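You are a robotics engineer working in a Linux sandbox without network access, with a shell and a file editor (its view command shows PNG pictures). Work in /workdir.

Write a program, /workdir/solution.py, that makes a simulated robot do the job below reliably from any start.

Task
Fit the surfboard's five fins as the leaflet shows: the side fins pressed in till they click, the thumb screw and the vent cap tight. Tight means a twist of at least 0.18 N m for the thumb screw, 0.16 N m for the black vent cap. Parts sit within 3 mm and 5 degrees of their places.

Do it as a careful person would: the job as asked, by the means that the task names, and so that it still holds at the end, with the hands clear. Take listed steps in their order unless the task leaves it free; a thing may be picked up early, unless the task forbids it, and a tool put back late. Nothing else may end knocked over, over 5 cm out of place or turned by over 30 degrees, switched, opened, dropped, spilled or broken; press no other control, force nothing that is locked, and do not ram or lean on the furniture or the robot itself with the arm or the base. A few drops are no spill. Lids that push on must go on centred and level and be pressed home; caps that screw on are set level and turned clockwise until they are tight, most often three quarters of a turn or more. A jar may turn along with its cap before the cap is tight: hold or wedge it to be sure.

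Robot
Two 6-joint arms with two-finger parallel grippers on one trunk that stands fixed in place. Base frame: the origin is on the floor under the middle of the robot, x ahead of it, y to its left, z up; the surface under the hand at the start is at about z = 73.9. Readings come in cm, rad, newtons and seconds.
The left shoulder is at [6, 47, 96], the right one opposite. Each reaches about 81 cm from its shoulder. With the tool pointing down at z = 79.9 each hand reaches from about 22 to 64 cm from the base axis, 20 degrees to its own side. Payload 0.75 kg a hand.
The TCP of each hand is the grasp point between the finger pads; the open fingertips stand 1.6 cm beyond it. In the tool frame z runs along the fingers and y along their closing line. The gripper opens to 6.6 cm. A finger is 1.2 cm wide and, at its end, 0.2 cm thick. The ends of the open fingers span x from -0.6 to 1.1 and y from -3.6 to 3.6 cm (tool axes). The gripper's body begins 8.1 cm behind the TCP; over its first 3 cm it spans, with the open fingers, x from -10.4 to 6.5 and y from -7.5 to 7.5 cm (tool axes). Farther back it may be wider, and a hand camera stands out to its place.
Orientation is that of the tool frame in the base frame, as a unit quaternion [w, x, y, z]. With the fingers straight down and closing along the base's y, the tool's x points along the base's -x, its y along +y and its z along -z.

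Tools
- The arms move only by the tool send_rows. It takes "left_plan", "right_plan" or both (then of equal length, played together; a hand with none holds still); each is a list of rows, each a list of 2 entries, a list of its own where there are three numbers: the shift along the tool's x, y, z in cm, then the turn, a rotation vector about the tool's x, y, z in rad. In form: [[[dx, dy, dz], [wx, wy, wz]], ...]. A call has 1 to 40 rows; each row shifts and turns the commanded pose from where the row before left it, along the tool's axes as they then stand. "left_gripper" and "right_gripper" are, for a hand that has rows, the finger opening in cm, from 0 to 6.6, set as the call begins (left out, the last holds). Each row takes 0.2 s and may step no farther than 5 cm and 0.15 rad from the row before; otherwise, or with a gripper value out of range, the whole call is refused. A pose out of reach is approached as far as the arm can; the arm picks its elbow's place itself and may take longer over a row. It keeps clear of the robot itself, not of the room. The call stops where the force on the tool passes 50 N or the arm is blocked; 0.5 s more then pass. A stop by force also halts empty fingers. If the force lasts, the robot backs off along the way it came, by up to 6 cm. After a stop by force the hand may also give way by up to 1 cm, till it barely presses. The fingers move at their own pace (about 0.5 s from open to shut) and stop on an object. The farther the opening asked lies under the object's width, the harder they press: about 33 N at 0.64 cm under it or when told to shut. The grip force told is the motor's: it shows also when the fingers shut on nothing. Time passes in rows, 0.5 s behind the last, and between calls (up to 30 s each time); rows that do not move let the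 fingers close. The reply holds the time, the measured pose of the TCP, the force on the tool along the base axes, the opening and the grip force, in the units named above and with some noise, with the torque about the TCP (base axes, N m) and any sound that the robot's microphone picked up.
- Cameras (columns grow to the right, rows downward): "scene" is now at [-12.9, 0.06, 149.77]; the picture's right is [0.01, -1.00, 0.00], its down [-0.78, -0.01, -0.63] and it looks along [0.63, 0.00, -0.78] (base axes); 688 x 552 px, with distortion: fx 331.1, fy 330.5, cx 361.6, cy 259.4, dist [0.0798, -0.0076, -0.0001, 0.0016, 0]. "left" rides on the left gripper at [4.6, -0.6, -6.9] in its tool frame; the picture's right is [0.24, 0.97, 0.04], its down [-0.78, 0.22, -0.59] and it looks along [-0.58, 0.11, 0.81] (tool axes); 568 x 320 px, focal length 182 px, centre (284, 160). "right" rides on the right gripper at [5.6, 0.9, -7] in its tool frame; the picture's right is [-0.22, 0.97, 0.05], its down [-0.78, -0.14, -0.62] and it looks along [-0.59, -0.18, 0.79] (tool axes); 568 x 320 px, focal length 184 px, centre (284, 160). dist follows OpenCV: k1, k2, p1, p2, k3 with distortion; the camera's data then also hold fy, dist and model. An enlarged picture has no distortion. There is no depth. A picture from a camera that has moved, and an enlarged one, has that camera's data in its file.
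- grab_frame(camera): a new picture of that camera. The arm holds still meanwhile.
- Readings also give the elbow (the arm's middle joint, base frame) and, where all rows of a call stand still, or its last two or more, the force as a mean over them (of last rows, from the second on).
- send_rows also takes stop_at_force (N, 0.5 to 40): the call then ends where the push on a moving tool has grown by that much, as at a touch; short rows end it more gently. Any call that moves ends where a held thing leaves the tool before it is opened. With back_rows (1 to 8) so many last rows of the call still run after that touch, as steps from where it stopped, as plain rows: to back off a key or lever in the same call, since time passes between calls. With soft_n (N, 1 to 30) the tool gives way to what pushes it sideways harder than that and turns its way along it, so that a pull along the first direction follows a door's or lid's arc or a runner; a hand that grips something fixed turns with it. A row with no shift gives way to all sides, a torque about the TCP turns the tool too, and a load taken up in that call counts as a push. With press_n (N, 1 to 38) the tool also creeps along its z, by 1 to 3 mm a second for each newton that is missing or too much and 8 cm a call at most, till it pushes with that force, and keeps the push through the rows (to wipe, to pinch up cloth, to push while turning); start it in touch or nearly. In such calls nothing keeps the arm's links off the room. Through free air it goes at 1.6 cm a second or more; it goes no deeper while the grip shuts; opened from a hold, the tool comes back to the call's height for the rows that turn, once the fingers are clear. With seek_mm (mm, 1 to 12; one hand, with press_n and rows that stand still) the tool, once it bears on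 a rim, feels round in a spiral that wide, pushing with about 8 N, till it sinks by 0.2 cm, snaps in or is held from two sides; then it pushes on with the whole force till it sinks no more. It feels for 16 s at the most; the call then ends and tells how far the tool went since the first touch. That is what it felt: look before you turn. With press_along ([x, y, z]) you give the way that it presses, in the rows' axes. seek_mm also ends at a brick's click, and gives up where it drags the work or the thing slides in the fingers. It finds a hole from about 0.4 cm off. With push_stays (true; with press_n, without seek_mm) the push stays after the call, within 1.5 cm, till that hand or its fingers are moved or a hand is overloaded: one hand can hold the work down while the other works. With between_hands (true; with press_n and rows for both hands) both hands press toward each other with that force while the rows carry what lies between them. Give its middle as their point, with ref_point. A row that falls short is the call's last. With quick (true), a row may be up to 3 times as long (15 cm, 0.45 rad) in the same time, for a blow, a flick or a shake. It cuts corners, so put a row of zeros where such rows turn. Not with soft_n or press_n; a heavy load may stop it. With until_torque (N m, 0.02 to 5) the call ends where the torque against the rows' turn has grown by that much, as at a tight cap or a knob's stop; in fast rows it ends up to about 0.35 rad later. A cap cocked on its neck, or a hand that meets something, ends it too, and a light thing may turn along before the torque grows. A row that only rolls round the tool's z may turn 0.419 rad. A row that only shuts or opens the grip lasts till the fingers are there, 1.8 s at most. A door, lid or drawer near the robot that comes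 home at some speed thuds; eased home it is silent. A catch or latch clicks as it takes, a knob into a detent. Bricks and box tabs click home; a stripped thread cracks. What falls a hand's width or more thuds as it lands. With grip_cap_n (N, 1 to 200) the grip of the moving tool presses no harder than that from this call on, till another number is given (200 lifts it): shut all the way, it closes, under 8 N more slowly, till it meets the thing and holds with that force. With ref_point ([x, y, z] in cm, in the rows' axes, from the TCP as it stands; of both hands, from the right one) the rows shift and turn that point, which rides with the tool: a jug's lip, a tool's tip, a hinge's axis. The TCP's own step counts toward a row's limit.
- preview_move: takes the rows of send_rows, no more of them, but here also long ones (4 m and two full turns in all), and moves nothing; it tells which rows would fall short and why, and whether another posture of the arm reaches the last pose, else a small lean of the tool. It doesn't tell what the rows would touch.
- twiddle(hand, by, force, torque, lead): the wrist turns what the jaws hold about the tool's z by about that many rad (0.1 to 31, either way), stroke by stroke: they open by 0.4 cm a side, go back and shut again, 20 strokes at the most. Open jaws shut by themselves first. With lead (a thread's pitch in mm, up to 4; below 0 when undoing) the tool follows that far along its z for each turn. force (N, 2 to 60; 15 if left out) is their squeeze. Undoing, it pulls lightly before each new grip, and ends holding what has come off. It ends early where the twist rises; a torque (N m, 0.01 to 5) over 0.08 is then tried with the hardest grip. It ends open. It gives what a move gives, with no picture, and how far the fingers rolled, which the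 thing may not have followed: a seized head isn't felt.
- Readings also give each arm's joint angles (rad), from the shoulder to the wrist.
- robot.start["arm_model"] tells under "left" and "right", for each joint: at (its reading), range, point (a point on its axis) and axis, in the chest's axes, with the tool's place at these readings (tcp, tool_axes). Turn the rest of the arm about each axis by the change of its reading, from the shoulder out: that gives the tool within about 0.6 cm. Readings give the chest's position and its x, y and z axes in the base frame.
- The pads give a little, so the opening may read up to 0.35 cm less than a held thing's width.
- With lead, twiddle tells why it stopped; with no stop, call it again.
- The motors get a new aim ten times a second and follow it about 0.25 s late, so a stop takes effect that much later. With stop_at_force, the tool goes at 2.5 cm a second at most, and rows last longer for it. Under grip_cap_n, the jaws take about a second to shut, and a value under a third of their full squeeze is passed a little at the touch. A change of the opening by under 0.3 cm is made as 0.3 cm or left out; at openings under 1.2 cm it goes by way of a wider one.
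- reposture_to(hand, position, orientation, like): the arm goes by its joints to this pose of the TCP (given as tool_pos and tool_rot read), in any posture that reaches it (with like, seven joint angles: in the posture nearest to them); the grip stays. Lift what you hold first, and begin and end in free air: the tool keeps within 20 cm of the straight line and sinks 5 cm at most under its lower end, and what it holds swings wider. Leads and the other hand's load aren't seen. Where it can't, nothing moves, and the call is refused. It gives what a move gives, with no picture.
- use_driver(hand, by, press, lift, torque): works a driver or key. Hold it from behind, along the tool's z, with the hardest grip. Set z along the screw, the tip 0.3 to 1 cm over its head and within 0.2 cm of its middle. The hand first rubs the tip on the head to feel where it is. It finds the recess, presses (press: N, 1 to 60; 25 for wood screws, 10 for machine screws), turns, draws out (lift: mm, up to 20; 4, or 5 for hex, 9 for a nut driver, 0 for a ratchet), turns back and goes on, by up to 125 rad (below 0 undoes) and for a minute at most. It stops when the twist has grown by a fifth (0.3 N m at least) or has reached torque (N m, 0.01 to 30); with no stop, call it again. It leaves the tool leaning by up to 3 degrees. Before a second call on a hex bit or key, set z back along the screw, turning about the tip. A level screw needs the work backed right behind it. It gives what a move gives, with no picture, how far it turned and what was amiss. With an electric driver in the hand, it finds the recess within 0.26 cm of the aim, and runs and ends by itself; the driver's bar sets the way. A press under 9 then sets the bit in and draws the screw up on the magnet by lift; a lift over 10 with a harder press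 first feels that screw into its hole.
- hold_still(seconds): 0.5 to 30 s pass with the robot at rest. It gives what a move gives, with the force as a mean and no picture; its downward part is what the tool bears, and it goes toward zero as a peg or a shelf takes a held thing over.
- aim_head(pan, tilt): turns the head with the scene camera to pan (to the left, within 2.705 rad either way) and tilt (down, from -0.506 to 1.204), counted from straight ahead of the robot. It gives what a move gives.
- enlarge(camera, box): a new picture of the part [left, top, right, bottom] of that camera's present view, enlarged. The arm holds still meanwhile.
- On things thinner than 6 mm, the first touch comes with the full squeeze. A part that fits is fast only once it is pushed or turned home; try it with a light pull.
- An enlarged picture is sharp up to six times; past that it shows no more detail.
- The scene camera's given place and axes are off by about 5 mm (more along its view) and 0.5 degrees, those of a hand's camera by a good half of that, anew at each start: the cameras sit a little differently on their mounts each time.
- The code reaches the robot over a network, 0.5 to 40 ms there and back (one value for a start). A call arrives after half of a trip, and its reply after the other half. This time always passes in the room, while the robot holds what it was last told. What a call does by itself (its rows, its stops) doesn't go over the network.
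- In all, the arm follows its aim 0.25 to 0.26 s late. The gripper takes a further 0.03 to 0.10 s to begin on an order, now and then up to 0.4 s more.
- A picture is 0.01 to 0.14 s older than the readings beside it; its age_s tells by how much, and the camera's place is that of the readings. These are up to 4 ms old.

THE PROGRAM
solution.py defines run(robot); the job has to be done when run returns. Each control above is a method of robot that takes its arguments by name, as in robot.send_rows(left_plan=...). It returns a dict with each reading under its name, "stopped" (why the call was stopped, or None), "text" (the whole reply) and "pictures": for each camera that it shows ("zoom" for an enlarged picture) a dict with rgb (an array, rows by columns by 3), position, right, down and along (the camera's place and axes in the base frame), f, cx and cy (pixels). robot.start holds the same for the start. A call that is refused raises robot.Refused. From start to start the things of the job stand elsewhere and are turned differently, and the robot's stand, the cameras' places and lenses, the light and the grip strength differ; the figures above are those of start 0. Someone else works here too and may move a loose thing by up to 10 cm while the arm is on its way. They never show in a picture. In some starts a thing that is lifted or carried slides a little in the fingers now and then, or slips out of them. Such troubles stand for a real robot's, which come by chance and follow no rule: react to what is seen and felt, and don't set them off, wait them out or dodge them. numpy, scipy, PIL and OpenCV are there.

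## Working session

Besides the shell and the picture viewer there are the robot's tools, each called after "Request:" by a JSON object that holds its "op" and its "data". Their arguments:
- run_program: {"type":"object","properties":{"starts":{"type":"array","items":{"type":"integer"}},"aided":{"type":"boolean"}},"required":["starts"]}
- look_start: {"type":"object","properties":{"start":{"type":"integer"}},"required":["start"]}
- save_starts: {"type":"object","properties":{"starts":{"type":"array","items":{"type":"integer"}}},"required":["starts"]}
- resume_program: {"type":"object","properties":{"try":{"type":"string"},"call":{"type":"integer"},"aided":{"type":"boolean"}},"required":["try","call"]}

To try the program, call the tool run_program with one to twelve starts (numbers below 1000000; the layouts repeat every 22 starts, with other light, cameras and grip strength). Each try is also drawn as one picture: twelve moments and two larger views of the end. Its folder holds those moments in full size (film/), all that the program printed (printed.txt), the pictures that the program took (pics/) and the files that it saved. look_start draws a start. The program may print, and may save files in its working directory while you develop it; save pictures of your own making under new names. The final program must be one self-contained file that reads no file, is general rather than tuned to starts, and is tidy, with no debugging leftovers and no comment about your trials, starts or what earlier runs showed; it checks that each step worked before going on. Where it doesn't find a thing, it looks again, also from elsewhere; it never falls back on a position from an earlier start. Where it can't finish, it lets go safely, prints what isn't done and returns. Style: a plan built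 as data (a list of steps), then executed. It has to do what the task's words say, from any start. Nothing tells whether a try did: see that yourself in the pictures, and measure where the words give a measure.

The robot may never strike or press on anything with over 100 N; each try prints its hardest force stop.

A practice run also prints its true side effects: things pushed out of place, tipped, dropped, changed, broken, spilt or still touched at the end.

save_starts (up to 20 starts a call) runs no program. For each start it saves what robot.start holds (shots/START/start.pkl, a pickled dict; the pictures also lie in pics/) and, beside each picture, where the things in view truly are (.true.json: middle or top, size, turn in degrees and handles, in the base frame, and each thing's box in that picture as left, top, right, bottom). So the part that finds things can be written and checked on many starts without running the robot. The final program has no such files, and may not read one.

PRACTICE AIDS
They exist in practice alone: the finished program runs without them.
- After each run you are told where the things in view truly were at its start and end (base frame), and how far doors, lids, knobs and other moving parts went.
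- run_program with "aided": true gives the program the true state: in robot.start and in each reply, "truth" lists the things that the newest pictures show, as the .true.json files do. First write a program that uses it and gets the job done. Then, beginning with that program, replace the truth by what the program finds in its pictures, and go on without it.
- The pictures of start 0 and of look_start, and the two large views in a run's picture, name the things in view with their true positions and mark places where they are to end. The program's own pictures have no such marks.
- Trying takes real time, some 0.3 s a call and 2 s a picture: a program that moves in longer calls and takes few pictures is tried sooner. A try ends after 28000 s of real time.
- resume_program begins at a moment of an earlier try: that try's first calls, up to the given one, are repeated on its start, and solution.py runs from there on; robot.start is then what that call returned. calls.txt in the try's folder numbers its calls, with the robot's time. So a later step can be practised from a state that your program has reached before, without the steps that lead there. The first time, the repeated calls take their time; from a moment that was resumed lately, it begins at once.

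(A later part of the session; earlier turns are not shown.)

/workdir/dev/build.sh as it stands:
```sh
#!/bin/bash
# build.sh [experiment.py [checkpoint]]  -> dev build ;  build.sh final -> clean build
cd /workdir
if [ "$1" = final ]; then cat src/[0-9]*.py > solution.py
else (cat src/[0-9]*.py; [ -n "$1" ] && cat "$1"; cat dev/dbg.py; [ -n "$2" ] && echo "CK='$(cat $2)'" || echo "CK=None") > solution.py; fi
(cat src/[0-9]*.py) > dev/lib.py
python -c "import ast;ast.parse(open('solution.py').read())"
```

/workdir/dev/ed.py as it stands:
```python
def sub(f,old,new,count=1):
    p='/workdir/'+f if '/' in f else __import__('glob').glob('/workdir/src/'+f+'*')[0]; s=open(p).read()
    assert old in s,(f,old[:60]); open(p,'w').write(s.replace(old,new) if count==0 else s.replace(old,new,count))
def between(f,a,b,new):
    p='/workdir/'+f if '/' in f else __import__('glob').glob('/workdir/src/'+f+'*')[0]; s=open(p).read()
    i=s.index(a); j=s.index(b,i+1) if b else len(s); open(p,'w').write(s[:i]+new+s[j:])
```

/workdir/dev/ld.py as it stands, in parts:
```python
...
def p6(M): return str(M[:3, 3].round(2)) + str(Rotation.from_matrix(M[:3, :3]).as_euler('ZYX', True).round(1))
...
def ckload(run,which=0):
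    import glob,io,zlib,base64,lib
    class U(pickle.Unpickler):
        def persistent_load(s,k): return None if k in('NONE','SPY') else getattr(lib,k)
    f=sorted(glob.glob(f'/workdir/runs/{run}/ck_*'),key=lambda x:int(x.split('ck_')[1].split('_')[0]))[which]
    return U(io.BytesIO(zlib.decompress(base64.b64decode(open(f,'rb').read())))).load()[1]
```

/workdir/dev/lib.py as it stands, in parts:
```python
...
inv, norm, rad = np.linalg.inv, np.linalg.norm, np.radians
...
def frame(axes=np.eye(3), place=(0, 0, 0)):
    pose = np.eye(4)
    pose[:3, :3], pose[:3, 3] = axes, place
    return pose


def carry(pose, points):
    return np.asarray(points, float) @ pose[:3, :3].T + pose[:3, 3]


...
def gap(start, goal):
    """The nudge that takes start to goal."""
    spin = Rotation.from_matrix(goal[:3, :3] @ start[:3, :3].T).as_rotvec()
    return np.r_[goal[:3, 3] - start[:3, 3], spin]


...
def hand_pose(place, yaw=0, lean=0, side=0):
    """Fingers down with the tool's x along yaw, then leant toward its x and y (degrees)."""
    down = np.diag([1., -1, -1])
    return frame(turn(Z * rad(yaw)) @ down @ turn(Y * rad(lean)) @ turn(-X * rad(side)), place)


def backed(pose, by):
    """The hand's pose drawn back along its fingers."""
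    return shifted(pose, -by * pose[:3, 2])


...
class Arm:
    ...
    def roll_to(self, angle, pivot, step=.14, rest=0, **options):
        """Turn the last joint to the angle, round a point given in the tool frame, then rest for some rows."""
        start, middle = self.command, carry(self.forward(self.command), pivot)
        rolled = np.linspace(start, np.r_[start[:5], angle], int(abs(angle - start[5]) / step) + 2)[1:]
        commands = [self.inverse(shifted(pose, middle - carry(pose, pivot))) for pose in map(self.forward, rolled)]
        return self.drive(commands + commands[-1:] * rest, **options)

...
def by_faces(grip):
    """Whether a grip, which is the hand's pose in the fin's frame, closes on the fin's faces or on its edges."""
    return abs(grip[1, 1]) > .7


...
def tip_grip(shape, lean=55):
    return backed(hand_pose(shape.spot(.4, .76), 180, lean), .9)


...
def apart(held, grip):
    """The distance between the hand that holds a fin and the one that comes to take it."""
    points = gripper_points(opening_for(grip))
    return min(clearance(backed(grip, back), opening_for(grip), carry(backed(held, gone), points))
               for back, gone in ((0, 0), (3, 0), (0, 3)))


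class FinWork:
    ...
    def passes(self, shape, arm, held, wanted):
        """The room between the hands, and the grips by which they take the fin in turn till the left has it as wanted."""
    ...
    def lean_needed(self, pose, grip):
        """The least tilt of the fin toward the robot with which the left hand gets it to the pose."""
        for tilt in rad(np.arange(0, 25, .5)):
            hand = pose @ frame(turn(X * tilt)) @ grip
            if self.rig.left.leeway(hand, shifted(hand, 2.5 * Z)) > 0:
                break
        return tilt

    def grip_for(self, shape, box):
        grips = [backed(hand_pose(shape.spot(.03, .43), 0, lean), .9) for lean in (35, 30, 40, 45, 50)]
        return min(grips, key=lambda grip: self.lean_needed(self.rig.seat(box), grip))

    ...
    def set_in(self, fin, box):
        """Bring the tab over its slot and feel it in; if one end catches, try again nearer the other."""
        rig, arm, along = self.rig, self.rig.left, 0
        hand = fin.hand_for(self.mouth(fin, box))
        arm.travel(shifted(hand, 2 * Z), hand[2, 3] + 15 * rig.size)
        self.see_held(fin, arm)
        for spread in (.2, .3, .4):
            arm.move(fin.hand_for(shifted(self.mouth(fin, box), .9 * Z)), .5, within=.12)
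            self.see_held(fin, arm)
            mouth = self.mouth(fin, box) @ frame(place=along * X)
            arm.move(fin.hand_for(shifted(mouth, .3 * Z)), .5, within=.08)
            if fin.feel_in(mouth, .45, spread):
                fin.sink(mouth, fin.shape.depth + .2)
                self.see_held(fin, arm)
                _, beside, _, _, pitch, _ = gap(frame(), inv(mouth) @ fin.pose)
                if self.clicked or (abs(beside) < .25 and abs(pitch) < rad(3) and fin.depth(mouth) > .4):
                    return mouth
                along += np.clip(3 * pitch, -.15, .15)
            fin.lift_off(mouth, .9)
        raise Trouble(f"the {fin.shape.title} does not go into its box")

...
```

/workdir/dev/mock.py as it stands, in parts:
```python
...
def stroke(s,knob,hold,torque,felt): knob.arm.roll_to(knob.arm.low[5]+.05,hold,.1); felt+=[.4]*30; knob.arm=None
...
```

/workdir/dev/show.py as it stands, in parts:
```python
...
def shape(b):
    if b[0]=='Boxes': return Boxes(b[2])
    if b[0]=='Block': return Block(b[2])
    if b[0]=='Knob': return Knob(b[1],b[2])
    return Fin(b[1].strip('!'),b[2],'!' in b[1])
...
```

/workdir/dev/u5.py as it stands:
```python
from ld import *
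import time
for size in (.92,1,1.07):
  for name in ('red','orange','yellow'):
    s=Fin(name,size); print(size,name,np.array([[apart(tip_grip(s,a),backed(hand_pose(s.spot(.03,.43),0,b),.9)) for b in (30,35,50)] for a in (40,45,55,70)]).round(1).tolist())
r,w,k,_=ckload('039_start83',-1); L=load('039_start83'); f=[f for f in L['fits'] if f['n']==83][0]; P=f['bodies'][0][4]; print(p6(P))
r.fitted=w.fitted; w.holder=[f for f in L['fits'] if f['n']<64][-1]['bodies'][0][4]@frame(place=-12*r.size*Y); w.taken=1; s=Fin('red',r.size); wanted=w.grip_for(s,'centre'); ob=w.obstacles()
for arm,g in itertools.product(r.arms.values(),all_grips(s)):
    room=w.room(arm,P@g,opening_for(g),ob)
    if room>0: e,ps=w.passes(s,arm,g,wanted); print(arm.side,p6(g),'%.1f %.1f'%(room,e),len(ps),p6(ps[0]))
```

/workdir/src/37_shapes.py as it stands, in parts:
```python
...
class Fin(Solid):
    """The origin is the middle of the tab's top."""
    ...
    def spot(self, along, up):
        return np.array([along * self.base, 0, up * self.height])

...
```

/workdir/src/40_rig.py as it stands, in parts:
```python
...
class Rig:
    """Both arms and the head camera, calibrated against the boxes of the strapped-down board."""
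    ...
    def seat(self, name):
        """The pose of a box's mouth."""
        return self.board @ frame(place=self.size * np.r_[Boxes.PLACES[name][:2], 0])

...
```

```bash
cd /workdir && cat src/60_knobs.py src/70_plan.py; cat dev/ld.py
```

```text
# ---------------------------------------------------------------- thumb screw and vent cap

class KnobWork:
    """The right hand stands the screw holder on the board's tail, where the left can reach the knobs."""

    STANDS = [(4, -9), (6, -8.5), (8, -8), (1.5, -9.5), (9.5, -7.5)]     # in the board's frame
    HOLD = np.array([.22, 0, 1.25])     # a held knob's middle in the tool frame
    # A knob follows a twist slowly. It is tight once it has borne, for so many steps, that much more than is asked.
    PROOFS = [(50, .16), (120, .1), (200, .06), (300, .02)]

    def __init__(self, rig, fins):
        self.rig, self.fins = rig, fins
        self.waiting, self.block, self.home = list(Block.SEATS), None, None
        self.height = None      # of the knob that stands in its hole
        self.felt = []          # the torques that it has borne, step by step

    def stored(self, name):
        """A knob and its pose in the holder."""
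        knob = Knob(name, self.rig.size)
        return knob, frame(place=knob.size * Block.SEATS[name] * X + knob.stored * Z)

    def find_holder(self):
        """Look for the holder where it was last, then all over the bench and the board's tail."""
        rig, shape = self.rig, Block(self.rig.size)
        if self.block:
            last = self.block.pose
            with contextlib.suppress(Missing):
                below = upright(np.r_[last[:2, 3], rig.ground(last[:3, 3]) + shape.depth], yaw_of(last))
                return self.see_holder(Part(rig, shape, below))
        places = grid((22, -50), (74, 30), 0, .5).reshape(-1, 3)
        places[:, 2] = rig.ground(places) + shape.depth
        parts = [(shape, frame()), *map(self.stored, self.waiting)]
        yaws = rad(np.arange(0, 360, 5)) if self.waiting else yaw_of(self.block.pose) + rad(np.arange(-90, 90, 5))
        for picture in rig.surveys(places):
            for _, pose in search(parts, [picture], places, turn(yaws[:, None] * Z), .3)[:8]:
                with contextlib.suppress(Missing):
                    return self.see_holder(Part(rig, shape, pose))
        raise Missing("the screw holder is not to be seen")

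    def see_holder(self, block, arm=None):
        """Correct the standing holder's pose; with the arm over it, that must be known well."""
        spread, reaches, least = (.15, (.5, .3, .15), .3) if arm else (.5, (1.2, .8, .5, .3, .15), .6)
        body = Body(block.shape, block.pose, (spread, spread, .05, .005, .005, spread / 5))
        pose = self.rig.measure(body, "where it was", arm, reaches, least)
        block.put(upright(pose[:3, 3], yaw_of(pose)))
        self.block = block

    def grip_on_holder(self, along, lean, side):
        """The right hand's pose across the holder, with the fingertips just clear of what it stands on."""
        hand = hand_pose(0 * X, 180, lean, side)
        tips = carry(hand, np.concatenate([corners(loft)[:4] for loft in gripper_lofts(6.6)[:2]]))
        return shifted(hand, along * X - np.r_[tips[:, :2].mean(0), tips[:, 2].min() + self.block.shape.depth - .35])

    def plan_move(self, start, goals):
        """The room (cm) that the best way of moving the holder leaves, its grip and its goal."""
        arm, obstacles = self.rig.right, self.fins.obstacles()

        def room(hand):
            hands = [shifted(hand, up * Z) for up in (0, 3, 6, 9)]
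            return min(1.8, 30 * arm.leeway(*hands[:2]), *(clearance(each, 6.6, obstacles) for each in hands))

        best = -np.inf, None, None
        for side, along, lean in itertools.product((0, 7, -7, 14, -14), (0, -2, 2, -4, 4), (-20, -30, -10, -40, 0, -48, 10)):
            grip = self.grip_on_holder(along, lean, side)
            flaw = .05 * abs(side) + .05 * abs(along) + .003 * abs(lean + 20)
            at_start = room(start @ grip) if 1.8 - flaw > best[0] else -np.inf
            for rank, goal in enumerate(goals):
                if at_start - flaw - .02 * rank > best[0]:
                    best = max(best, (min(at_start, room(goal @ grip)) - flaw - .02 * rank, grip, goal),
                               key=lambda choice: choice[0])
        return best

    def move_holder(self, grip, goal):
        rig, arm, block = self.rig, self.rig.right, self.block
        over = rig.bench + 19.5 * rig.size
        if not rig.carried:
            arm.travel(arm.reachable(shifted(block.pose @ grip, 6 * Z), 0), over, 6.6)
            for _ in range(2):
                self.see_holder(block, arm)
                arm.move(shifted(block.pose @ grip, 3 * Z), 1., within=.12)
            arm.move(block.pose @ grip, .6, within=.15)
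            block.clasp(arm)
            rig.carried, self.home = block, block.pose if self.home is None else self.home
        if norm(goal[:3, 3] - block.pose[:3, 3]) > 4:
            arm.move(shifted(arm.pose(), 3 * Z), .6)
            arm.travel(block.hand_for(shifted(goal, 2.5 * Z)), over, step=1.5)
            block.see_in_hand(arm, (.5, .15, .3, .02, .1, .02), (.8, .5, .3, .15), 0)
        arm.move(block.hand_for(shifted(goal, .6 * Z)), .4, within=.2)
        block.sink(goal, .8)
        block.release(6.6)
        block.put(upright(np.r_[block.pose[:2, 3], goal[2, 3]], yaw_of(block.pose)))
        arm.move(shifted(arm.pose(), 3.5 * Z), .6)
        rig.park(arm)
        with contextlib.suppress(Missing):
            self.see_holder(block)

    def beside(self, pose):
        """Poses of the holder that are a little farther from the fins."""
        return [nudged(pose, np.r_[2.8 * self.fins.holder[:3, 0], rad(yaw) * Z]) for yaw in (0, 15, -15)]

    def fetch_holder(self):
        rig = self.rig
        stands = [rig.board @ upright(rig.size * np.array([x, y, Block.HEIGHT]), np.pi) for x, y in self.STANDS]
        over_screw = self.stored("screw")[1] @ hand_pose((self.HOLD[2] + 3) * Z, 180)
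        stands = [stand for stand in stands if rig.left.leeway(stand @ over_screw) > .05] or stands
        if rig.carried:
            return self.move_holder(None, max(stands, key=lambda stand: rig.right.leeway(self.block.hand_for(stand))))
        rig.park(rig.right)
        self.fins.find_holder()
        self.find_holder()
        room, grip, stand = self.plan_move(self.block.pose, stands)
        for enough in (.9, .3, 0):
            if room < enough:
                aside = max(self.beside(self.block.pose), key=lambda pose: self.plan_move(pose, stands)[0])
                self.move_holder(*self.plan_move(self.block.pose, [aside])[1:])
                room, grip, stand = self.plan_move(self.block.pose, stands)
        self.move_holder(grip, stand)

    def return_holder(self):
        if self.rig.carried:
            return self.move_holder(None, self.beside(self.home)[0])
        self.fins.find_holder()
        self.find_holder()
        room, grip, goal = self.plan_move(self.block.pose, [self.home])
        if room < .9:
            room, grip, goal = self.plan_move(self.block.pose, [self.home, *self.beside(self.home)])
        self.move_holder(grip, goal)

    @staticmethod
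    def hand_at(place, yaw, hold=HOLD):
        return hand_pose(place, yaw) @ frame(place=-hold)

    def best_yaw(self, place, rise):
        """For the left hand round a knob there: clear of the fins, with both cameras' views apart."""
        arm, obstacles = self.rig.left, self.fins.obstacles()
        to_head = unit(self.rig.head[:3, 3] - place)
        sight = place + np.arange(3, 25, .5)[:, None] * to_head

        def merit(yaw):
            hands = self.hand_at(place, yaw), self.hand_at(place + rise * Z, yaw)
            apart = norm(unit((hands[0] @ arm.eye)[:3, 3] - place) - to_head)
            return (min(1.5, 20 * arm.leeway(*hands), clearance(hands[0], 4.5, obstacles))
                    + .3 * min(clearance(hand, 3, sight) for hand in hands) + .6 * min(apart, .8))

        return max(range(0, 360, 10), key=merit)

    def pick(self, name):
        rig, arm = self.rig, self.rig.left
        shape, seat = self.stored(name)
        self.find_holder()
        spread, reaches = (.4, .4, .05, .01, .01, .001), (.6, .4, .25, .15)
        pose = rig.measure(Body(shape, self.block.pose @ seat, spread), "in its holder", None, reaches)
        yaw = self.best_yaw(pose[:3, 3], 2)
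        arm.travel(self.hand_at(pose[:3, 3] + 3 * Z, yaw), rig.board[2, 3] + 17, shape.thick + 1.6)
        for height in (1.5, 0, 0):
            pose = rig.measure(Body(shape, pose, spread), "in its holder", arm, reaches)
            arm.move(self.hand_at(pose[:3, 3] + height * Z, yaw), .5, within=.07)
        knob = Part(rig, shape, pose)
        knob.clasp(arm)
        rig.carried = knob
        arm.move(shifted(arm.pose(), 2.5 * Z), .3)
        return knob

    def rim_of(self, name):
        """The top of a knob's hole; the thumb screw's leads through the red fin's plate."""
        return self.rig.seat(name)[:3, 3] + Fin.PLATE[3] * self.rig.size * (name == "screw") * Z

    def set_in(self, knob):
        rig, arm, shape = self.rig, self.rig.left, knob.shape
        place = self.rim_of(shape.name) + shape.depth * Z
        mouth = upright(place, yaw_of(self.hand_at(place, self.best_yaw(place, -1)) @ knob.seat))
        self.height, self.felt = place[2] - shape.entry, []
        arm.travel(knob.hand_for(shifted(mouth, 2 * Z)), rig.board[2, 3] + 19)
        arm.move(knob.hand_for(shifted(mouth, .8 * Z)), .5, within=.12)
        for spread, short in ((.15, .25), (.2, .3), (.3, .35)):
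            rig.locate(arm)
            knob.see_in_hand(arm, (.2, .2, .2, .02, .02, .001), (.6, .4, .25, .15), .3)
            arm.move(knob.hand_for(shifted(mouth, .3 * Z)), .5, within=.07)
            if knob.feel_in(mouth, shape.entry - short, spread):
                return knob.sink(mouth, 1.6)
            knob.lift_off(mouth, .8)
        raise Trouble(f"the {shape.title} does not go into its hole")

    def insert(self, name):
        """Bring the knob from the holder and stand it in its hole."""
        try:
            knob = self.rig.carried or self.pick(name)
        except Missing:
            if self.height is None:
                raise
            self.see_set(Knob(name, self.rig.size))
        else:
            self.set_in(knob)
            self.height = knob.pose[2, 3]
            knob.release(knob.shape.thick + 1.3)
        self.waiting.remove(name)

    def see_set(self, shape, arm=None):
        """Where the knob is that stands in its hole."""
        pose = frame(place=np.r_[self.rig.seat(shape.name)[:2, 3], self.height])
        pose = self.rig.measure(Body(shape, pose, (.03, .03, .3, .001, .001, .001)), "in its hole", arm, (.5, .3, .15))
        self.height = pose[2, 3]
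        return pose[:3, 3]

    def is_loose(self):
        return max(self.felt[-5 if len(self.felt) < 30 else -25:], default=0) < .1

    def is_tight(self, torque):
        borne = np.sort(np.convolve([0, *self.felt], np.ones(8) / 8))[::-1]
        return any(borne[:count].sum() / count > torque + margin for count, margin in self.PROOFS)

    def stroke(self, knob, hold, torque):
        """Turn the held knob clockwise: fast till it resists, then in small steps whose torques are noted."""
        arm, end, felt = knob.arm, knob.arm.low[5] + .05, self.felt
        arm.relax(2 * self.is_loose())
        if self.is_loose() and arm.roll_to(end, hold, .1, until_torque=.09):
            return
        place, step = knob.pose[:3, 3], .04
        for count in range(60):
            arm.roll_to(arm.command[5] - step, hold, rest=5)
            felt.append(arm.reading("ft_torque")[2])
            step = np.clip((min(max(felt[-12:]) + .07, torque + .26) - felt[-1]) / 6, 0, .04)
            wandered, loose = norm(knob.pose[:3, 3] - place) > .25, count > 5 and self.is_loose()
            if wandered or loose or arm.command[5] < end or self.is_tight(torque):
                return

    def tighten(self, name, torque):
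        """Screw the knob down stroke by stroke.

        Once it resists, it is gripped as deep as the fingertips allow, and where they slip, with other parts of the pads."""
        rig, arm, shape = self.rig, self.rig.left, Knob(name, self.rig.size)
        place = np.r_[rig.seat(name)[:2, 3], self.height]
        if norm(arm.pose()[:3, 3] - place) > 3:
            arm.travel(self.hand_at(place + 1.5 * Z, self.best_yaw(place, 1)), rig.board[2, 3] + 19, shape.thick + 1.3)
        looking = arm.joints()[5]

        def centre(height, hold=self.HOLD, within=None):
            arm.move(self.hand_at(place + height * Z, np.degrees(yaw_of(arm.pose())), hold), .3, within=within)

        for count in range(24):
            place, hold = self.see_set(shape, arm), self.HOLD.copy()
            if not self.is_loose():
                hold[0] += .3 * (count % 2) * (len(self.felt) > 150)
                hold[2] = np.clip(1.92 + self.rim_of(name)[2] - place[2], .7, hold[2])
            if norm(carry(arm.pose(), self.HOLD) - place - .3 * Z) > .35:
                centre(.3, within=.15)
            arm.roll_to(arm.high[5] - .08, 0 * X)
            centre(0, hold, .07)
            knob = Part(rig, shape, frame(place=place))
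            knob.clasp(arm)
            self.stroke(knob, hold, torque)
            arm.grip(shape.thick + 1.5)
            if self.is_tight(torque):
                self.height = None
                arm.move(shifted(arm.pose(), 4 * Z), 1.)
                return rig.park(arm)
            centre(.3)
            arm.roll_to(looking, 0 * X)
        raise Trouble(f"the {shape.title} does not come tight")


# ---------------------------------------------------------------- the job

ATTEMPTS = 4


def make_plan(rig, fins, knobs):
    """The steps in the leaflet's order: what each is called, what does it, and with which arguments."""
    plan = [
        ("find the board", rig.find_board, ()),
        ("calibrate the left arm", rig.calibrate, ("left",)),
        ("calibrate the right arm", rig.calibrate, ("right",)),
        ("set the red centre fin in", fins.insert, ("centre",)),
        ("seat the red centre fin", fins.press_home, ("centre", False)),
        ("bring the screw holder within reach", knobs.fetch_holder, ()),
        ("set the thumb screw in", knobs.insert, ("screw",)),
        ("tighten the thumb screw", knobs.tighten, ("screw", .18)),
        ("set the vent cap in", knobs.insert, ("vent",)),
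        ("tighten the vent cap", knobs.tighten, ("vent", .16)),
        ("put the screw holder back", knobs.return_holder, ()),
    ]
    for box in ("far rear", "near rear", "far front", "near front"):
        plan += [(f"set the {box} fin in", fins.insert, (box,)),
                 (f"press the {box} fin till it clicks", fins.press_home, (box, True))]
    return plan


def carry_out(rig, title, action, arguments):
    """Do one step; after a trouble, draw the hands back and go on from what is then seen."""
    for _ in range(ATTEMPTS):
        try:
            action(*arguments)
            return True
        except Trouble as trouble:
            print(f"{title}: {trouble}")
        with contextlib.suppress(Trouble):
            rig.draw_back()
    return False


def let_go(rig):
    """Lower what is still carried onto the board, open the fingers and take the hands away."""
    with contextlib.suppress(Trouble):
        if rig.carried:
            rig.carried.set_down(carry(rig.board, rig.size * np.array([6, -7, 0])))
        rig.draw_back()


def run(robot):
    rig = Rig(robot)
    fins = FinWork(rig)
    plan = make_plan(rig, fins, KnobWork(rig, fins))
    for number, step in enumerate(plan):
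        if not carry_out(rig, *step):
            let_go(rig)
            print("Not done: " + "; ".join(title for title, _, _ in plan[number:]) + ".")
            return
    print("All five fins are fitted, and the thumb screw and the vent cap are tight.")
from lib import *
import pickle
np.set_printoptions(precision=3,suppress=True,linewidth=220)
def load(run):
    import glob; return pickle.load(open(glob.glob(f'/workdir/runs/{run}/log.pkl')[0] if glob.glob(f'/workdir/runs/{run}/log.pkl') else glob.glob(f'/workdir/runs/{run}*/log.pkl')[0],'rb'))
def pic(L,n,pose=None):
    name,kw,r=L['log'][n-1]
    d=dict(list(r['pictures'].values())[0]); d['rgb']=cv2.imdecode(d['rgb'],1)
    p=Picture(kw['camera'],d); p.n=n
    if pose is not None: p.pose=pose
    return p
def g6(v): return str(np.asarray(v[:3]).round(2)) + str(np.degrees(v[3:]).round(1))
def p6(M): return str(M[:3, 3].round(2)) + str(Rotation.from_matrix(M[:3, :3]).as_euler('ZYX', True).round(1))
def save(name,ims,cols=2,sc=1):
    ims=[np.nan_to_num(i).clip(0,255).astype(np.uint8) for i in ims]
    H=max(i.shape[0] for i in ims);W=max(i.shape[1] for i in ims)
    ims=[cv2.copyMakeBorder(i,0,H-i.shape[0],0,W-i.shape[1],0) for i in ims]
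    while len(ims)%cols: ims.append(ims[0]*0)
    im=np.vstack([np.hstack(ims[i:i+cols]) for i in range(0,len(ims),cols)])[...,::-1]
    if sc!=1: im=cv2.resize(im,None,fx=sc,fy=sc,interpolation=cv2.INTER_AREA)
    cv2.imwrite('/workdir/pics/'+name,im)
def draw(p,bodies,reach=None,sc=1):
    im=cv2.resize(p.rgb,None,fx=sc,fy=sc,interpolation=cv2.INTER_CUBIC).clip(0,255).astype(np.uint8)
    for b in bodies:
        pts,n=b.shape.outline(carry(inv(b.pose),p.pose[:3,3])); W=carry(b.pose,pts)
        ok=np.ones(len(W),bool)
        if reach: ok=find_edges(p,W,n@b.pose[:3,:3].T,reach,b.shape.fitting)[0]
        for u,o in zip(np.clip(p.project(W),-99,9999),ok): cv2.circle(im,tuple((((u+.5)*sc-.5)*16).astype(int)),14,(0,255,0) if o else (0,0,255),-1,cv2.LINE_AA,4)
    return im
def ckload(run,which=0):
    import glob,io,zlib,base64,lib
    class U(pickle.Unpickler):
        def persistent_load(s,k): return None if k in('NONE','SPY') else getattr(lib,k)
    f=sorted(glob.glob(f'/workdir/runs/{run}/ck_*'),key=lambda x:int(x.split('ck_')[1].split('_')[0]))[which]
    return U(io.BytesIO(zlib.decompress(base64.b64decode(open(f,'rb').read())))).load()[1]
```

```bash
cd /workdir/dev && cat > u6.py <<'E'
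from ld import *
r,w,k,_=ckload('039_start83',-1)
print(r is w.rig, r.right is w.rig.right, r.arms['right'] is r.right)
s=Fin('red',r.size); wanted=w.grip_for(s,'centre'); print(p6(wanted), by_faces(wanted))
for lean in (40,45,55,70): print(lean, apart(tip_grip(s,lean),wanted))
for lean in (35,30,40,45,50):
    g=backed(hand_pose(s.spot(.03,.43),0,lean),.9); print(lean, w.lean_needed(r.seat('centre'),g), apart(tip_grip(s),g))
print(w.passes(s,r.right,tip_grip(s),wanted)[0], len(w.passes(s,r.right,tip_grip(s),wanted)[1]))
E
python u6.py; python u5.py | cut -c1-170 | head -60
```

```text
True True True
[-0.15  0.    6.32][  0. -35. 180.] True
40 3.681194729123782
45 3.721122542278752
55 3.8264986914020716
70 4.026367864775253
35 0.0 3.8264986914020716
30 0.0 3.5318162753997484
40 0.0 4.083770943715658
45 0.0 4.301567408454058
50 0.0 4.462700291043909
3.8264986914020716 1
0.92 red [[3.1, 3.4, 3.9], [3.1, 3.4, 4.0], [3.2, 3.5, 4.1], [3.4, 3.7, 4.1]]
0.92 orange [[2.3, 2.5, 3.0], [2.3, 2.6, 3.1], [2.4, 2.7, 3.2], [2.6, 2.9, 3.2]]
0.92 yellow [[1.2, 1.4, 1.8], [1.2, 1.4, 1.8], [1.3, 1.5, 2.0], [1.5, 1.7, 1.9]]
1 red [[3.6, 3.8, 4.4], [3.6, 3.9, 4.5], [3.7, 4.0, 4.6], [3.9, 4.2, 4.6]]
1 orange [[2.7, 2.9, 3.4], [2.7, 3.0, 3.5], [2.8, 3.1, 3.6], [3.0, 3.3, 3.6]]
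1 yellow [[1.5, 1.7, 2.1], [1.5, 1.7, 2.2], [1.6, 1.8, 2.3], [1.8, 2.0, 2.3]]
1.07 red [[4.0, 4.3, 4.9], [4.0, 4.3, 5.0], [4.1, 4.4, 5.1], [4.3, 4.6, 5.1]]
1.07 orange [[3.1, 3.3, 3.8], [3.1, 3.4, 3.9], [3.2, 3.5, 4.0], [3.4, 3.7, 4.0]]
1.07 yellow [[1.8, 2.0, 2.4], [1.8, 2.0, 2.5], [1.9, 2.1, 2.6], [2.1, 2.3, 2.6]]
[ 55.6  -18.64  80.87][-85.1  75.4  -0.8]
right [ 4.69  0.   10.74][  0. -15. 180.] 2.4 9.4 3 [-2.23  0.    1.08][180.  15.   0.]
right [ 4.4   0.   10.61][  0. -35. 180.] 3.3 9.4 3 [-2.23  0.    1.08][180.  15.   0.]
right [ 4.18  0.   10.38][  0. -55. 180.] 3.6 8.0 3 [-2.98  0.    1.21][-0. 35. -0.]
right [ 4.05  0.   10.1 ][  0. -75. 180.] 3.9 6.4 3 [3.84 0.   1.21][180.  35.   0.]
right [ 4.11  0.   10.25][180.  65. 180.] 3.9 6.4 3 [3.84 0.   1.21][180.  35.   0.]
right [ 4.28  0.   10.5 ][180.  45. 180.] 3.8 8.7 3 [-3.2   0.    1.43][-0. 55.  0.]
right [ 4.54  0.   10.68][180.  25. 180.] 2.7 9.3 3 [-1.94  0.    1.21][180.  35.   0.]
right [0.14 0.   6.45][  0. -15. 180.] 5.7 3.6 3 [-1.94  0.    1.21][180.  35.   0.]
right [-0.15  0.    6.32][  0. -35. 180.] 6.6 3.6 3 [-1.94  0.    1.21][180.  35.   0.]
right [-0.37  0.    6.1 ][  0. -55. 180.] 6.9 3.5 3 [2.81 0.   1.21][-0. 35. -0.]
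right [-0.5   0.    5.82][  0. -75. 180.] 7.3 3.2 3 [3.09 0.   1.08][-0. 15.  0.]
right [-0.53  0.    5.5 ][180. -85.   0.] 1.6 3.3 3 [3.84 0.   1.21][180.  35.   0.]
right [-0.45  0.    5.96][180.  65. 180.] 7.2 3.2 3 [2.81 0.   1.21][-0. 35. -0.]
right [-0.27  0.    6.22][180.  45. 180.] 7.1 3.4 3 [2.81 0.   1.21][-0. 35. -0.]
right [-0.01  0.    6.4 ][180.  25. 180.] 6.0 3.4 3 [2.81 0.   1.21][-0. 35. -0.]
right [0.29 0.   6.48][180.   5. 180.] 0.9 3.5 3 [2.81 0.   1.21][-0. 35. -0.]
right [-2.69  0.    2.82][  0. -15. 180.] 7.1 4.3 3 [ 3.7  -0.    1.13][ -0. -25.  -0.]
right [-2.98  0.    2.68][  0. -35. 180.] 8.5 4.1 3 [ 3.4  -0.    1.05][-0. -5.  0.]
right [-3.2   0.    2.46][  0. -55. 180.] 8.8 4.3 3 [ 3.4  -0.    1.05][-0. -5.  0.]
right [-3.33  0.    2.18][  0. -75. 180.] 6.6 4.5 3 [ 3.4  -0.    1.05][-0. -5.  0.]
right [-3.28  0.    2.33][180.  65. 180.] 8.5 4.5 3 [ 3.4  -0.    1.05][-0. -5.  0.]
right [-3.1   0.    2.58][180.  45. 180.] 8.9 4.6 3 [ 3.7  -0.    1.13][ -0. -25.  -0.]
right [-2.84  0.    2.76][180.  25. 180.] 7.8 4.8 3 [ 3.7  -0.    1.13][ -0. -25.  -0.]
right [2.69 0.   2.58][180.  45. 180.] 3.3 1.4 3 [-1.94  0.    1.21][180.  35.   0.]
```

```bash
cd /workdir && cat src/37_shapes.py; cat runs/039_start83/printed.txt | tail -20; cat runs/039_start83/out.txt | cut -c1-200 | tail -30
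```

```text
def rim(line, across, half, radius=0., step=.3):
    """Both edges of a slab's rim: rows of place, outward normal, face normal and rounding."""
    rows = []
    for start, end in itertools.pairwise(np.asarray(line, float)):
        outward, count = unit(np.cross(end - start, across)), int(norm(end - start) / step) + 1
        for k, side in itertools.product(range(count), (1, -1)):
            place = start + (end - start) * (k + .5) / count - radius * outward + side * (half - radius) * across
            rows.append([*place, *outward, *(side * across), radius])
    return rows


def ring(middle, radius, count=24):
    angles = np.linspace(0, 2 * np.pi, count + 1)[:, None]
    return middle + radius / np.cos(np.pi / count) * (np.cos(angles) * X + np.sin(angles) * Y)


def ramp(values, zero, one):
    return np.clip((values - zero) / (one - zero), 0, 1)


def weighted_median(values, weights):
    order = np.argsort(values)
    return values[order[np.searchsorted(np.cumsum(weights[order]), weights.sum() / 2)]]


def hue_purity_light(colours):
    red, green, blue = np.moveaxis(colours, -1, 0)
    light = colours.max(-1)
    hue = np.degrees(np.arctan2(3 ** .5 * (green - blue), 2 * red - green - blue))
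    return hue, (light - colours.min(-1)) / (light + 8), light


class Solid:
    """A shape given by its edges. CREASES tells whether edges inside its outline show too."""

    ROUGH, CREASES = .02, False

    def __init__(self, name, size, edges):
        self.name, self.size = name, size
        edges = np.array(edges)
        self.points, self.rounding = size * edges[:, :3], size * edges[:, 9]
        self.outward, self.faces = edges[:, 3:6], edges[:, 6:9]

    def outline(self, eye):
        """The points of the outline seen from eye, and their normals across the view."""
        rim_seen, face_seen = (((eye - self.points) * normals).sum(1) - self.rounding
                               for normals in (self.outward, self.faces))
        shown = (rim_seen * face_seen < 0) | (self.CREASES & (face_seen > 0))
        normals = unit(np.cross(eye - self.points, np.cross(self.outward, self.faces)))
        normals *= np.sign((normals * (self.outward + (rim_seen * face_seen < 0)[:, None] * self.faces)).sum(1))[:, None]
        return (self.points + self.rounding[:, None] * normals)[shown], normals[shown]

    def fitting(self, inside, outside):
        return ramp(norm(inside - outside, axis=-1), 4, 24)

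    def standing_out(self, inside, outside):
        """Rate an outline by the likenesses on its two sides."""
        return inside - outside


class Fin(Solid):
    """The origin is the middle of the tab's top."""

    # The blade's outline from the foot of its leading edge on, in shares of its base and height.
    BLADE = np.array([(-.491, 0), (-.128, .56), (-.065, .646), (.018, .726), (.113, .791), (.51, .988),
                      (.574, 1.001), (.649, .986), (.736, .927), (.735, .882), (.581, .742), (.523, .658),
                      (.454, .462), (.436, .376), (.436, .278), (.488, 0)])
    # Base, height, thickness, and the tab's length, depth and thickness.
    KINDS = {"red": [12.63, 13.33, .79, 11.07, 1.58, .65], "orange": [10.89, 11.06, .645, 6.9, 1.4, .45],
             "yellow": [8.24, 8.4, .645, 4.9, 1.4, .45]}
    HUES = {"red": (-25, 15), "orange": (5, 32), "yellow": (35, 65)}
    PLATE = -11, -5.1, .89, .38     # of the red fin: from, to, half width, thickness

    def __init__(self, name, size, seated=False):
        base, height, thick, length, depth, tab = self.KINDS[name]
        end = 0 if seated else length / 2
        edges = rim(np.insert([(-end, 0), *(self.BLADE * (base, height)), (end, 0)], 1, 0, 1), Y, thick / 2, .19)
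        if not seated:
            foot = np.array([(1, 0, -.1), (1, 0, -1), (-1, 0, -1), (-1, 0, -.1)]) * (length / 2, 0, depth)
            edges += rim(foot, Y, tab / 2, .1, .2)
        if name == "red":
            front, back, half, plate = self.PLATE
            sides = np.array([(back, half), (front, half), (front, -half), (back, -half)])
            edges += rim(np.insert(sides, 2, plate / 2, 1), Z, plate / 2, .03)
        super().__init__(name, size, edges)
        self.base, self.height, self.thick, self.depth = size * np.array([base, height, thick, depth])
        self.seated, self.title = seated, f"{name} fin"

    def spot(self, along, up):
        return np.array([along * self.base, 0, up * self.height])

    def filled(self):
        """Points all over the fin."""
        return np.linspace(self.points[::3], self.spot(.15, .4), 3, endpoint=False).reshape(-1, 3)

    def likeness(self, colours):
        hue, purity, light = hue_purity_light(colours)
        return ramp(abs(hue - np.clip(hue, *self.HUES[self.name])), 7, 0) * ramp(purity, .35, .9) * ramp(light, 25, 90)

    def fitting(self, inside, outside):
        """Colours are rated against the fin's own, which is the commonest fin-like one inside."""
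        inner = np.nan_to_num(inside[:, :inside.shape[1] // 2 + 1]).reshape(-1, 3)
        weights = self.likeness(inner) ** 2
        own_hue, own_purity, _ = (weighted_median(values, weights) for values in hue_purity_light(inner))

        def rating(colours):
            hue, purity, light = hue_purity_light(colours)
            return ramp(abs(hue - own_hue), 22, 6) * ramp(purity / (own_purity + .01), .15, .9) * ramp(light, 25, 70)

        return ramp(rating(inside) - rating(outside), 0, .4)


class Knob(Solid):
    """The thumb screw or the vent cap; the origin is the middle of its head."""

    ROUGH = .04
    # The head's radius and height, how far below its middle the tip is, that middle's height over
    # the holder's top, and how far the tip goes into its hole before the thread begins.
    KINDS = {"screw": [1.22, 1.25, 2.58, 1.18, .97], "vent": [1.38, 1.38, 1.9, .82, .73]}
    TITLES = {"screw": "thumb screw", "vent": "vent cap"}

    def __init__(self, name, size):
        radius, height = self.KINDS[name][:2]
        super().__init__(name, size, rim(ring(0 * Z, radius, 36), Z, height / 2, .05))
        self.radius, self.height, self.depth, self.stored, self.entry = size * np.array(self.KINDS[name])
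        self.CREASES, self.thick, self.title = name == "screw", 2 * self.radius, self.TITLES[name]

    def likeness(self, colours):
        _, purity, light = hue_purity_light(colours)
        return ramp(light, 110, 60) if self.name == "vent" else ramp(purity, .4, .2)

    def fitting(self, inside, outside):
        if self.name == "screw":
            return super().fitting(inside, outside)
        return ramp(outside.max(-1) / (inside.max(-1) + 5), 1.1, 2) * ramp(inside.max(-1), 150, 90)


class Block(Solid):
    """The screw holder; the origin is the middle of its top, with the vent cap toward x."""

    CREASES = True
    LENGTH, WIDTH, HEIGHT = 12, 5, 2.4
    SEATS = {"screw": -3, "vent": 3}

    def __init__(self, size):
        half = np.array([self.LENGTH, self.WIDTH, self.HEIGHT]) / 2
        edges = rim(half * [(1, 1, -1), (-1, 1, -1), (-1, -1, -1), (1, -1, -1), (1, 1, -1)], Z, half[2])
        for end in ([(-1, 0, -2), (-1, 0, 0)], [(1, 0, 0), (1, 0, -2)]):
            edges += rim(half * end, Y, half[1])
        super().__init__("screw holder", size, edges)
        self.thick, self.depth, self.title = size * self.WIDTH, size * self.HEIGHT, self.name

    def likeness(self, colours):
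        return colours

    def standing_out(self, inside, outside):
        return self.fitting(inside, outside) * ramp(hue_purity_light(inside)[1], .8, .6)

    def fitting(self, inside, outside):
        wooden = ramp((inside[..., 0] - inside[..., 2]) / (inside.max(-1) + 8), .08, .22)
        return wooden * super().fitting(inside, outside)


def search(parts, pictures, places, turns, margin=.4):
    """For each turn of a group of shapes with their poses, its score and pose at the best place; the best first."""
    views = [(shape, seat, picture, blurred(shape.likeness(picture.rgb), 1.))
             for (shape, seat), picture in itertools.product(parts, pictures)]

    def scores(axes, spots, count, apart):
        total = 0
        for shape, seat, picture, likeness in views:
            pose = frame(axes) @ seat
            points, normals = shape.outline(carry(inv(pose), picture.pose[:3, 3] - spots.mean(0)))
            some = np.linspace(0, len(points) - 1, count + 2).astype(int)[1:-1]
            inside, outside = (sample(likeness, picture.project(carry(pose, (points + k * normals)[some]) + spots[:, None]))
                               for k in (-apart, apart))
            total = total + np.nan_to_num(shape.standing_out(inside, outside)).mean(1) / len(views)
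        return total

    found = []
    for axes in turns:
        likely = places[np.argsort(scores(axes, places, 8, 1.5 * margin))[-100:]]
        fine = scores(axes, likely, 40, margin)
        found.append((fine.max(), frame(axes, likely[fine.argmax()])))
    return sorted(found, key=lambda each: -each[0])


def grid(low, high, height, cell):
    xs, ys = (np.arange(a, b + 1e-6, cell) for a, b in zip(low, high))
    return np.stack(np.broadcast_arrays(xs[:, None], ys, height), -1)


set the red centre fin in: something has slipped out of the right hand
set the red centre fin in: the red fin lies out of reach
set the red centre fin in: the red fin lies out of reach
set the red centre fin in: the red fin lies out of reach
GAVE UP set the red centre fin in
STEP #0 find the board
STEP #7 calibrate the left arm
STEP #29 calibrate the right arm
size 97.41 board [51.67 18.07 83.81][-90.2 0. 0. ] bench 74.85 head [-0.69 -0.15 -1.32 -0.45 0.32 0.31]
left off [ 0.58 0.3 -0.08 -2.39 1.13 -1.87] flex [ 0. -0.03 -0. -0.66 -0.13 -0. ] eye [-0.1 0.16 0.24][-0.1 0. -0. ]
right off [-0.43 -0.14 -0.01 2.09 -0.14 1.58] flex [ 0. 0. -0.01 -0.13 -0.3 0. ] eye [-0.26 0.2 0.12][-0.2 0.1 -0. ]
res s0.5 l1.1 l1.7 l0.9 l1.2 l1.1 l1.3 l1.1 l1.9 l1.3 r1.7 r1.0 r1.0 r1.0 r0.8 r0.5 r0.5
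STEP #51 set the red centre fin in
take #64 red right [-5.37 -0.17 10.56][179.3 54.9 179.5] 0.74
drawn 5.00
#68 send_rows ['stopped in row 4 (right hand): the held thing left the tool; the commanded pose is now the measured one']
TROUBLE #68 something has slipped out of the right hand ['insert', 'pick', 'move', 'follow', 'drive']
final centre False False
TROUBLE #84 the red fin lies out of reach ['insert', 'pick', 'grasp_fallen']
final centre False False
TROUBLE #100 the red fin lies out of reach ['insert', 'pick', 'grasp_fallen']
final centre False False
TROUBLE #116 the red fin lies out of reach ['insert', 'pick', 'grasp_fallen']
GAVE UP
cpu 29.25
```

```bash
cd /workdir && dev/build.sh dev/e5.py && cd dev && (timeout 550 python mock.py 3 2>&1 | tail -8 | cut -c1-200); cat e5.py | head -120
```

```text
    picture = self.link.picture(camera, None if points is None else self.views[camera].box_round(points, most))
  File "/workdir/dev/lib.py", line 378, in picture
    return Picture(camera, self.call("grab_frame", camera=camera)["pictures"][camera])
                           ~~~~~~~~~^^^^^^^^^^^^^^^^^^^^^^^^^^^^^
  File "/workdir/dev/lib.py", line 365, in call
    reply = getattr(self.robot, control)(**arguments)
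            ~~~~~~~^^^^^^^^^^^^^^^^^^^^^
AttributeError: 'World' object has no attribute 'grab_frame'


def _wrap(cls,name,after):
    f=getattr(cls,name)
    def g(s,*a,**k):
        v=f(s,*a,**k); after(s,v,*a,**k); return v
    setattr(cls,name,g)
_wrap(Part,'bear',lambda s,v,mouth,force,deeper,aside=(0,0): dbg('#%d'%SPY.n,'f',force,np.array(aside) if any(aside) else '',g6(gap(mouth,s.pose)),'F',np.round(s.arm.reading('contact_force')).astype(int)))
_wrap(Part,'sink',lambda s,v,mouth,*a: dbg('sink',s.shape.name,v,s.depth(mouth)))
_wrap(Part,'clasp',lambda s,v,arm: dbg('take #%d'%SPY.n,s.shape.name,arm.side,p6(s.seat),arm.reading('width')))
def _stroke(s,knob,hold,torque,f=KnobWork.stroke):
    felt=s.felt; n,p,q=len(felt),knob.pose[:3,3],knob.arm.joints()[5]; f(s,knob,hold,torque); dbg('stroke',q-knob.arm.joints()[5],carry(inv(knob.arm.pose()),p),'h',s.height-s.rig.board[2,3],*[round(100*x) for x in felt[n:]])
KnobWork.stroke=_stroke
def _sih(s,viewer,*a,f=Part.see_in_hand):
    b=s.seat; n=len(_fits); f(s,viewer,*a); dbg('held #%d'%SPY.n,s.shape.name,'slid',g6(gap(frame(place=Z),s.seat@inv(b)@frame(place=Z))),'local',viewer and viewer.local[:3],len(_fits)-n,*[np.array(list(x['bodies'][0][6].values())) for x in (_fits[n],max(_fits[n:],key=lambda x:sum(x['bodies'][0][6].values())))])
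Part.see_in_hand=_sih
_wrap(KnobWork,'plan_move',lambda s,v,*a: dbg('plan',v[0],p6(v[1]),carry(inv(s.rig.board),v[2][:3,3])))
_wrap(FinWork,'set_in',lambda s,v,fin,box: dbg('in',box,'tilt',np.degrees(tilt_of(v))))
_wrap(FinWork,'way_out',lambda s,v,*a: dbg('drawn',norm(gap(v[0],v[1])[:3])))
_wrap(FinWork,'misfit',lambda s,v,shape,box: dbg('final',box,v is not None and g6(v),s.clicked))
_pt=FinWork.press_on_top
def _press(s,*a):
    b=Arm.bear
    def bb(arm,goals,force,point): b(arm,goals,force,point); dbg('top',force,(arm.pose()@frame(place=(.3,0,1.65)))[:3,3]-point,arm.reading('contact_force'))
    Arm.bear=bb
    try: _pt(s,*a)
    finally: Arm.bear=b
FinWork.press_on_top=_press
def _gr(s,fin,arm,grip,see,f=FinWork.grasp):
    if s.taken:
        h=fin.pose@grip; T=min((t for t in SPY.truth if fin.shape.name in t['name']),key=lambda t:norm(t['centre']-carry(fin.pose,fin.shape.spot(.1,.4))),default=None) if SPY.truth else None; p=fin.shape.points
        dbg('FALLEN',p6(fin.pose),T and (carry(fin.pose,(p.min(0)+p.max(0))/2)-T['centre']),arm.side,'F' if by_faces(grip) else 'E',np.degrees(np.arccos(-h[2,2])),s.room(arm,h,opening_for(grip),s.obstacles()))
    return f(s,fin,arm,grip,see)
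FinWork.grasp=_gr
def run(robot):
    if CK: r,w,k,first=restore()
    else: r=Rig(robot); w=FinWork(r); k=KnobWork(r,w); first=0
    for i,(title,action,args) in list(enumerate(make_plan(r,w,k)))[first:]:
        if i>2: ck(title[:22],r,w,k,i)
        def act(*a):
            try: action(*a)
            except Trouble as t: dbg('TROUBLE #%d'%SPY.n,t,[f.name for f in _tb.extract_tb(t.__traceback__)][1:]); raise
        dbg('STEP #%d'%SPY.n,title)
        if not carry_out(r,title,act,args): let_go(r); print('GAVE UP',title); return dbg('GAVE UP')
        if i==2: show_cal(r)
    dbg('DONE'); print('DONE')
```

```bash
cd /workdir/dev && grep -n "Rig\.\|def " mock.py | head -30
```

```text
6:def boxdist(P,pose,half):
8:def solid(shape):
14:def pieces(o):
19:    def __init__(w,s):
33:    def begin(w):
36:    def reply(w,text='',stopped=None):
42:    def hold_still(w,seconds): return w.reply()
43:    def aim_head(w,pan,tilt): return w.reply()
44:    def send_rows(w,**kw):
56:    def body(w,k):
58:    def check(w,k):
78:def find_board(r):
81:def measure(r,body,*a,**k): return body.pose
82:def ffind(s):
84:def kfind(s):
86:Rig.find_board=find_board; Rig.measure=measure; Rig.sight_board=lambda r,a: True; Rig.adjust=lambda r: None
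87:def see_set(s,shape,arm=None):
89:def stroke(s,knob,hold,torque,felt): knob.arm.roll_to(knob.arm.low[5]+.05,hold,.1); felt+=[.4]*30; knob.arm=None
93:def pinit(s,*a): _i(s,*a); W.parts.append(s)
94:def take(s,arm): W.thick=s.shape.thick; _t(s,arm); W.thick=0
95:def sink(s,mouth,enough,aside=(0,0)):
99:def expected(k,d):
106:def mh(s,grip,goal):
```

```bash
cd /workdir/dev && python - <<'E'
s=open('mock.py').read()
s=s.replace("Rig.adjust=lambda r: None","Rig.adjust=lambda r: None; Rig.locate=lambda r,a: None")
s=s.replace("def stroke(s,knob,hold,torque,felt): knob.arm.roll_to(knob.arm.low[5]+.05,hold,.1); felt+=[.4]*30","def stroke(s,knob,hold,torque): knob.arm.roll_to(knob.arm.low[5]+.05,hold,.1); s.felt+=[.4]*40")
open('mock.py','w').write(s)
E
timeout 550 python mock.py 3 2>&1 | tail -8 | cut -c1-200
```

```text
3 TROUBLE set the far front fin in: the orange fin does not go into its box 283 x-3 l40 s0>[ 6 -9] x-3 l40 s0>[ 40 -15] l hand centre centre:1714<tighten   0.2; l hand centre grip:352<clasp   0.2; l h
```

```bash
cd /workdir/dev && python - <<'E'
from ed import *
sub('50',"""                _, beside, _, _, pitch, _ = gap(frame(), inv(mouth) @ fin.pose)
""","""                beside = carry(inv(rig.seat(box)) @ fin.pose, -fin.shape.depth * Z)[1]
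                pitch = gap(frame(), inv(mouth) @ fin.pose)[4]
""")
E
cd .. && dev/build.sh dev/e5.py && cd dev && timeout 550 python mock.py 3 2>&1 | tail -8 | cut -c1-300
```

```text
3 ok 326 x-3 l40 s0>[ 6 -9] x-3 l40 s0>[ 40 -15] l hand centre centre:1715<tighten   0.2; l hand centre grip:352<clasp   0.2; l hand centre tighten:1728   0.2; l hand centre grip:352<tighten   0.3; l hand centre tighten:1735   1.0; l hand centre tighten:1724   1.0; l hand board centre:1715<tighten  
```

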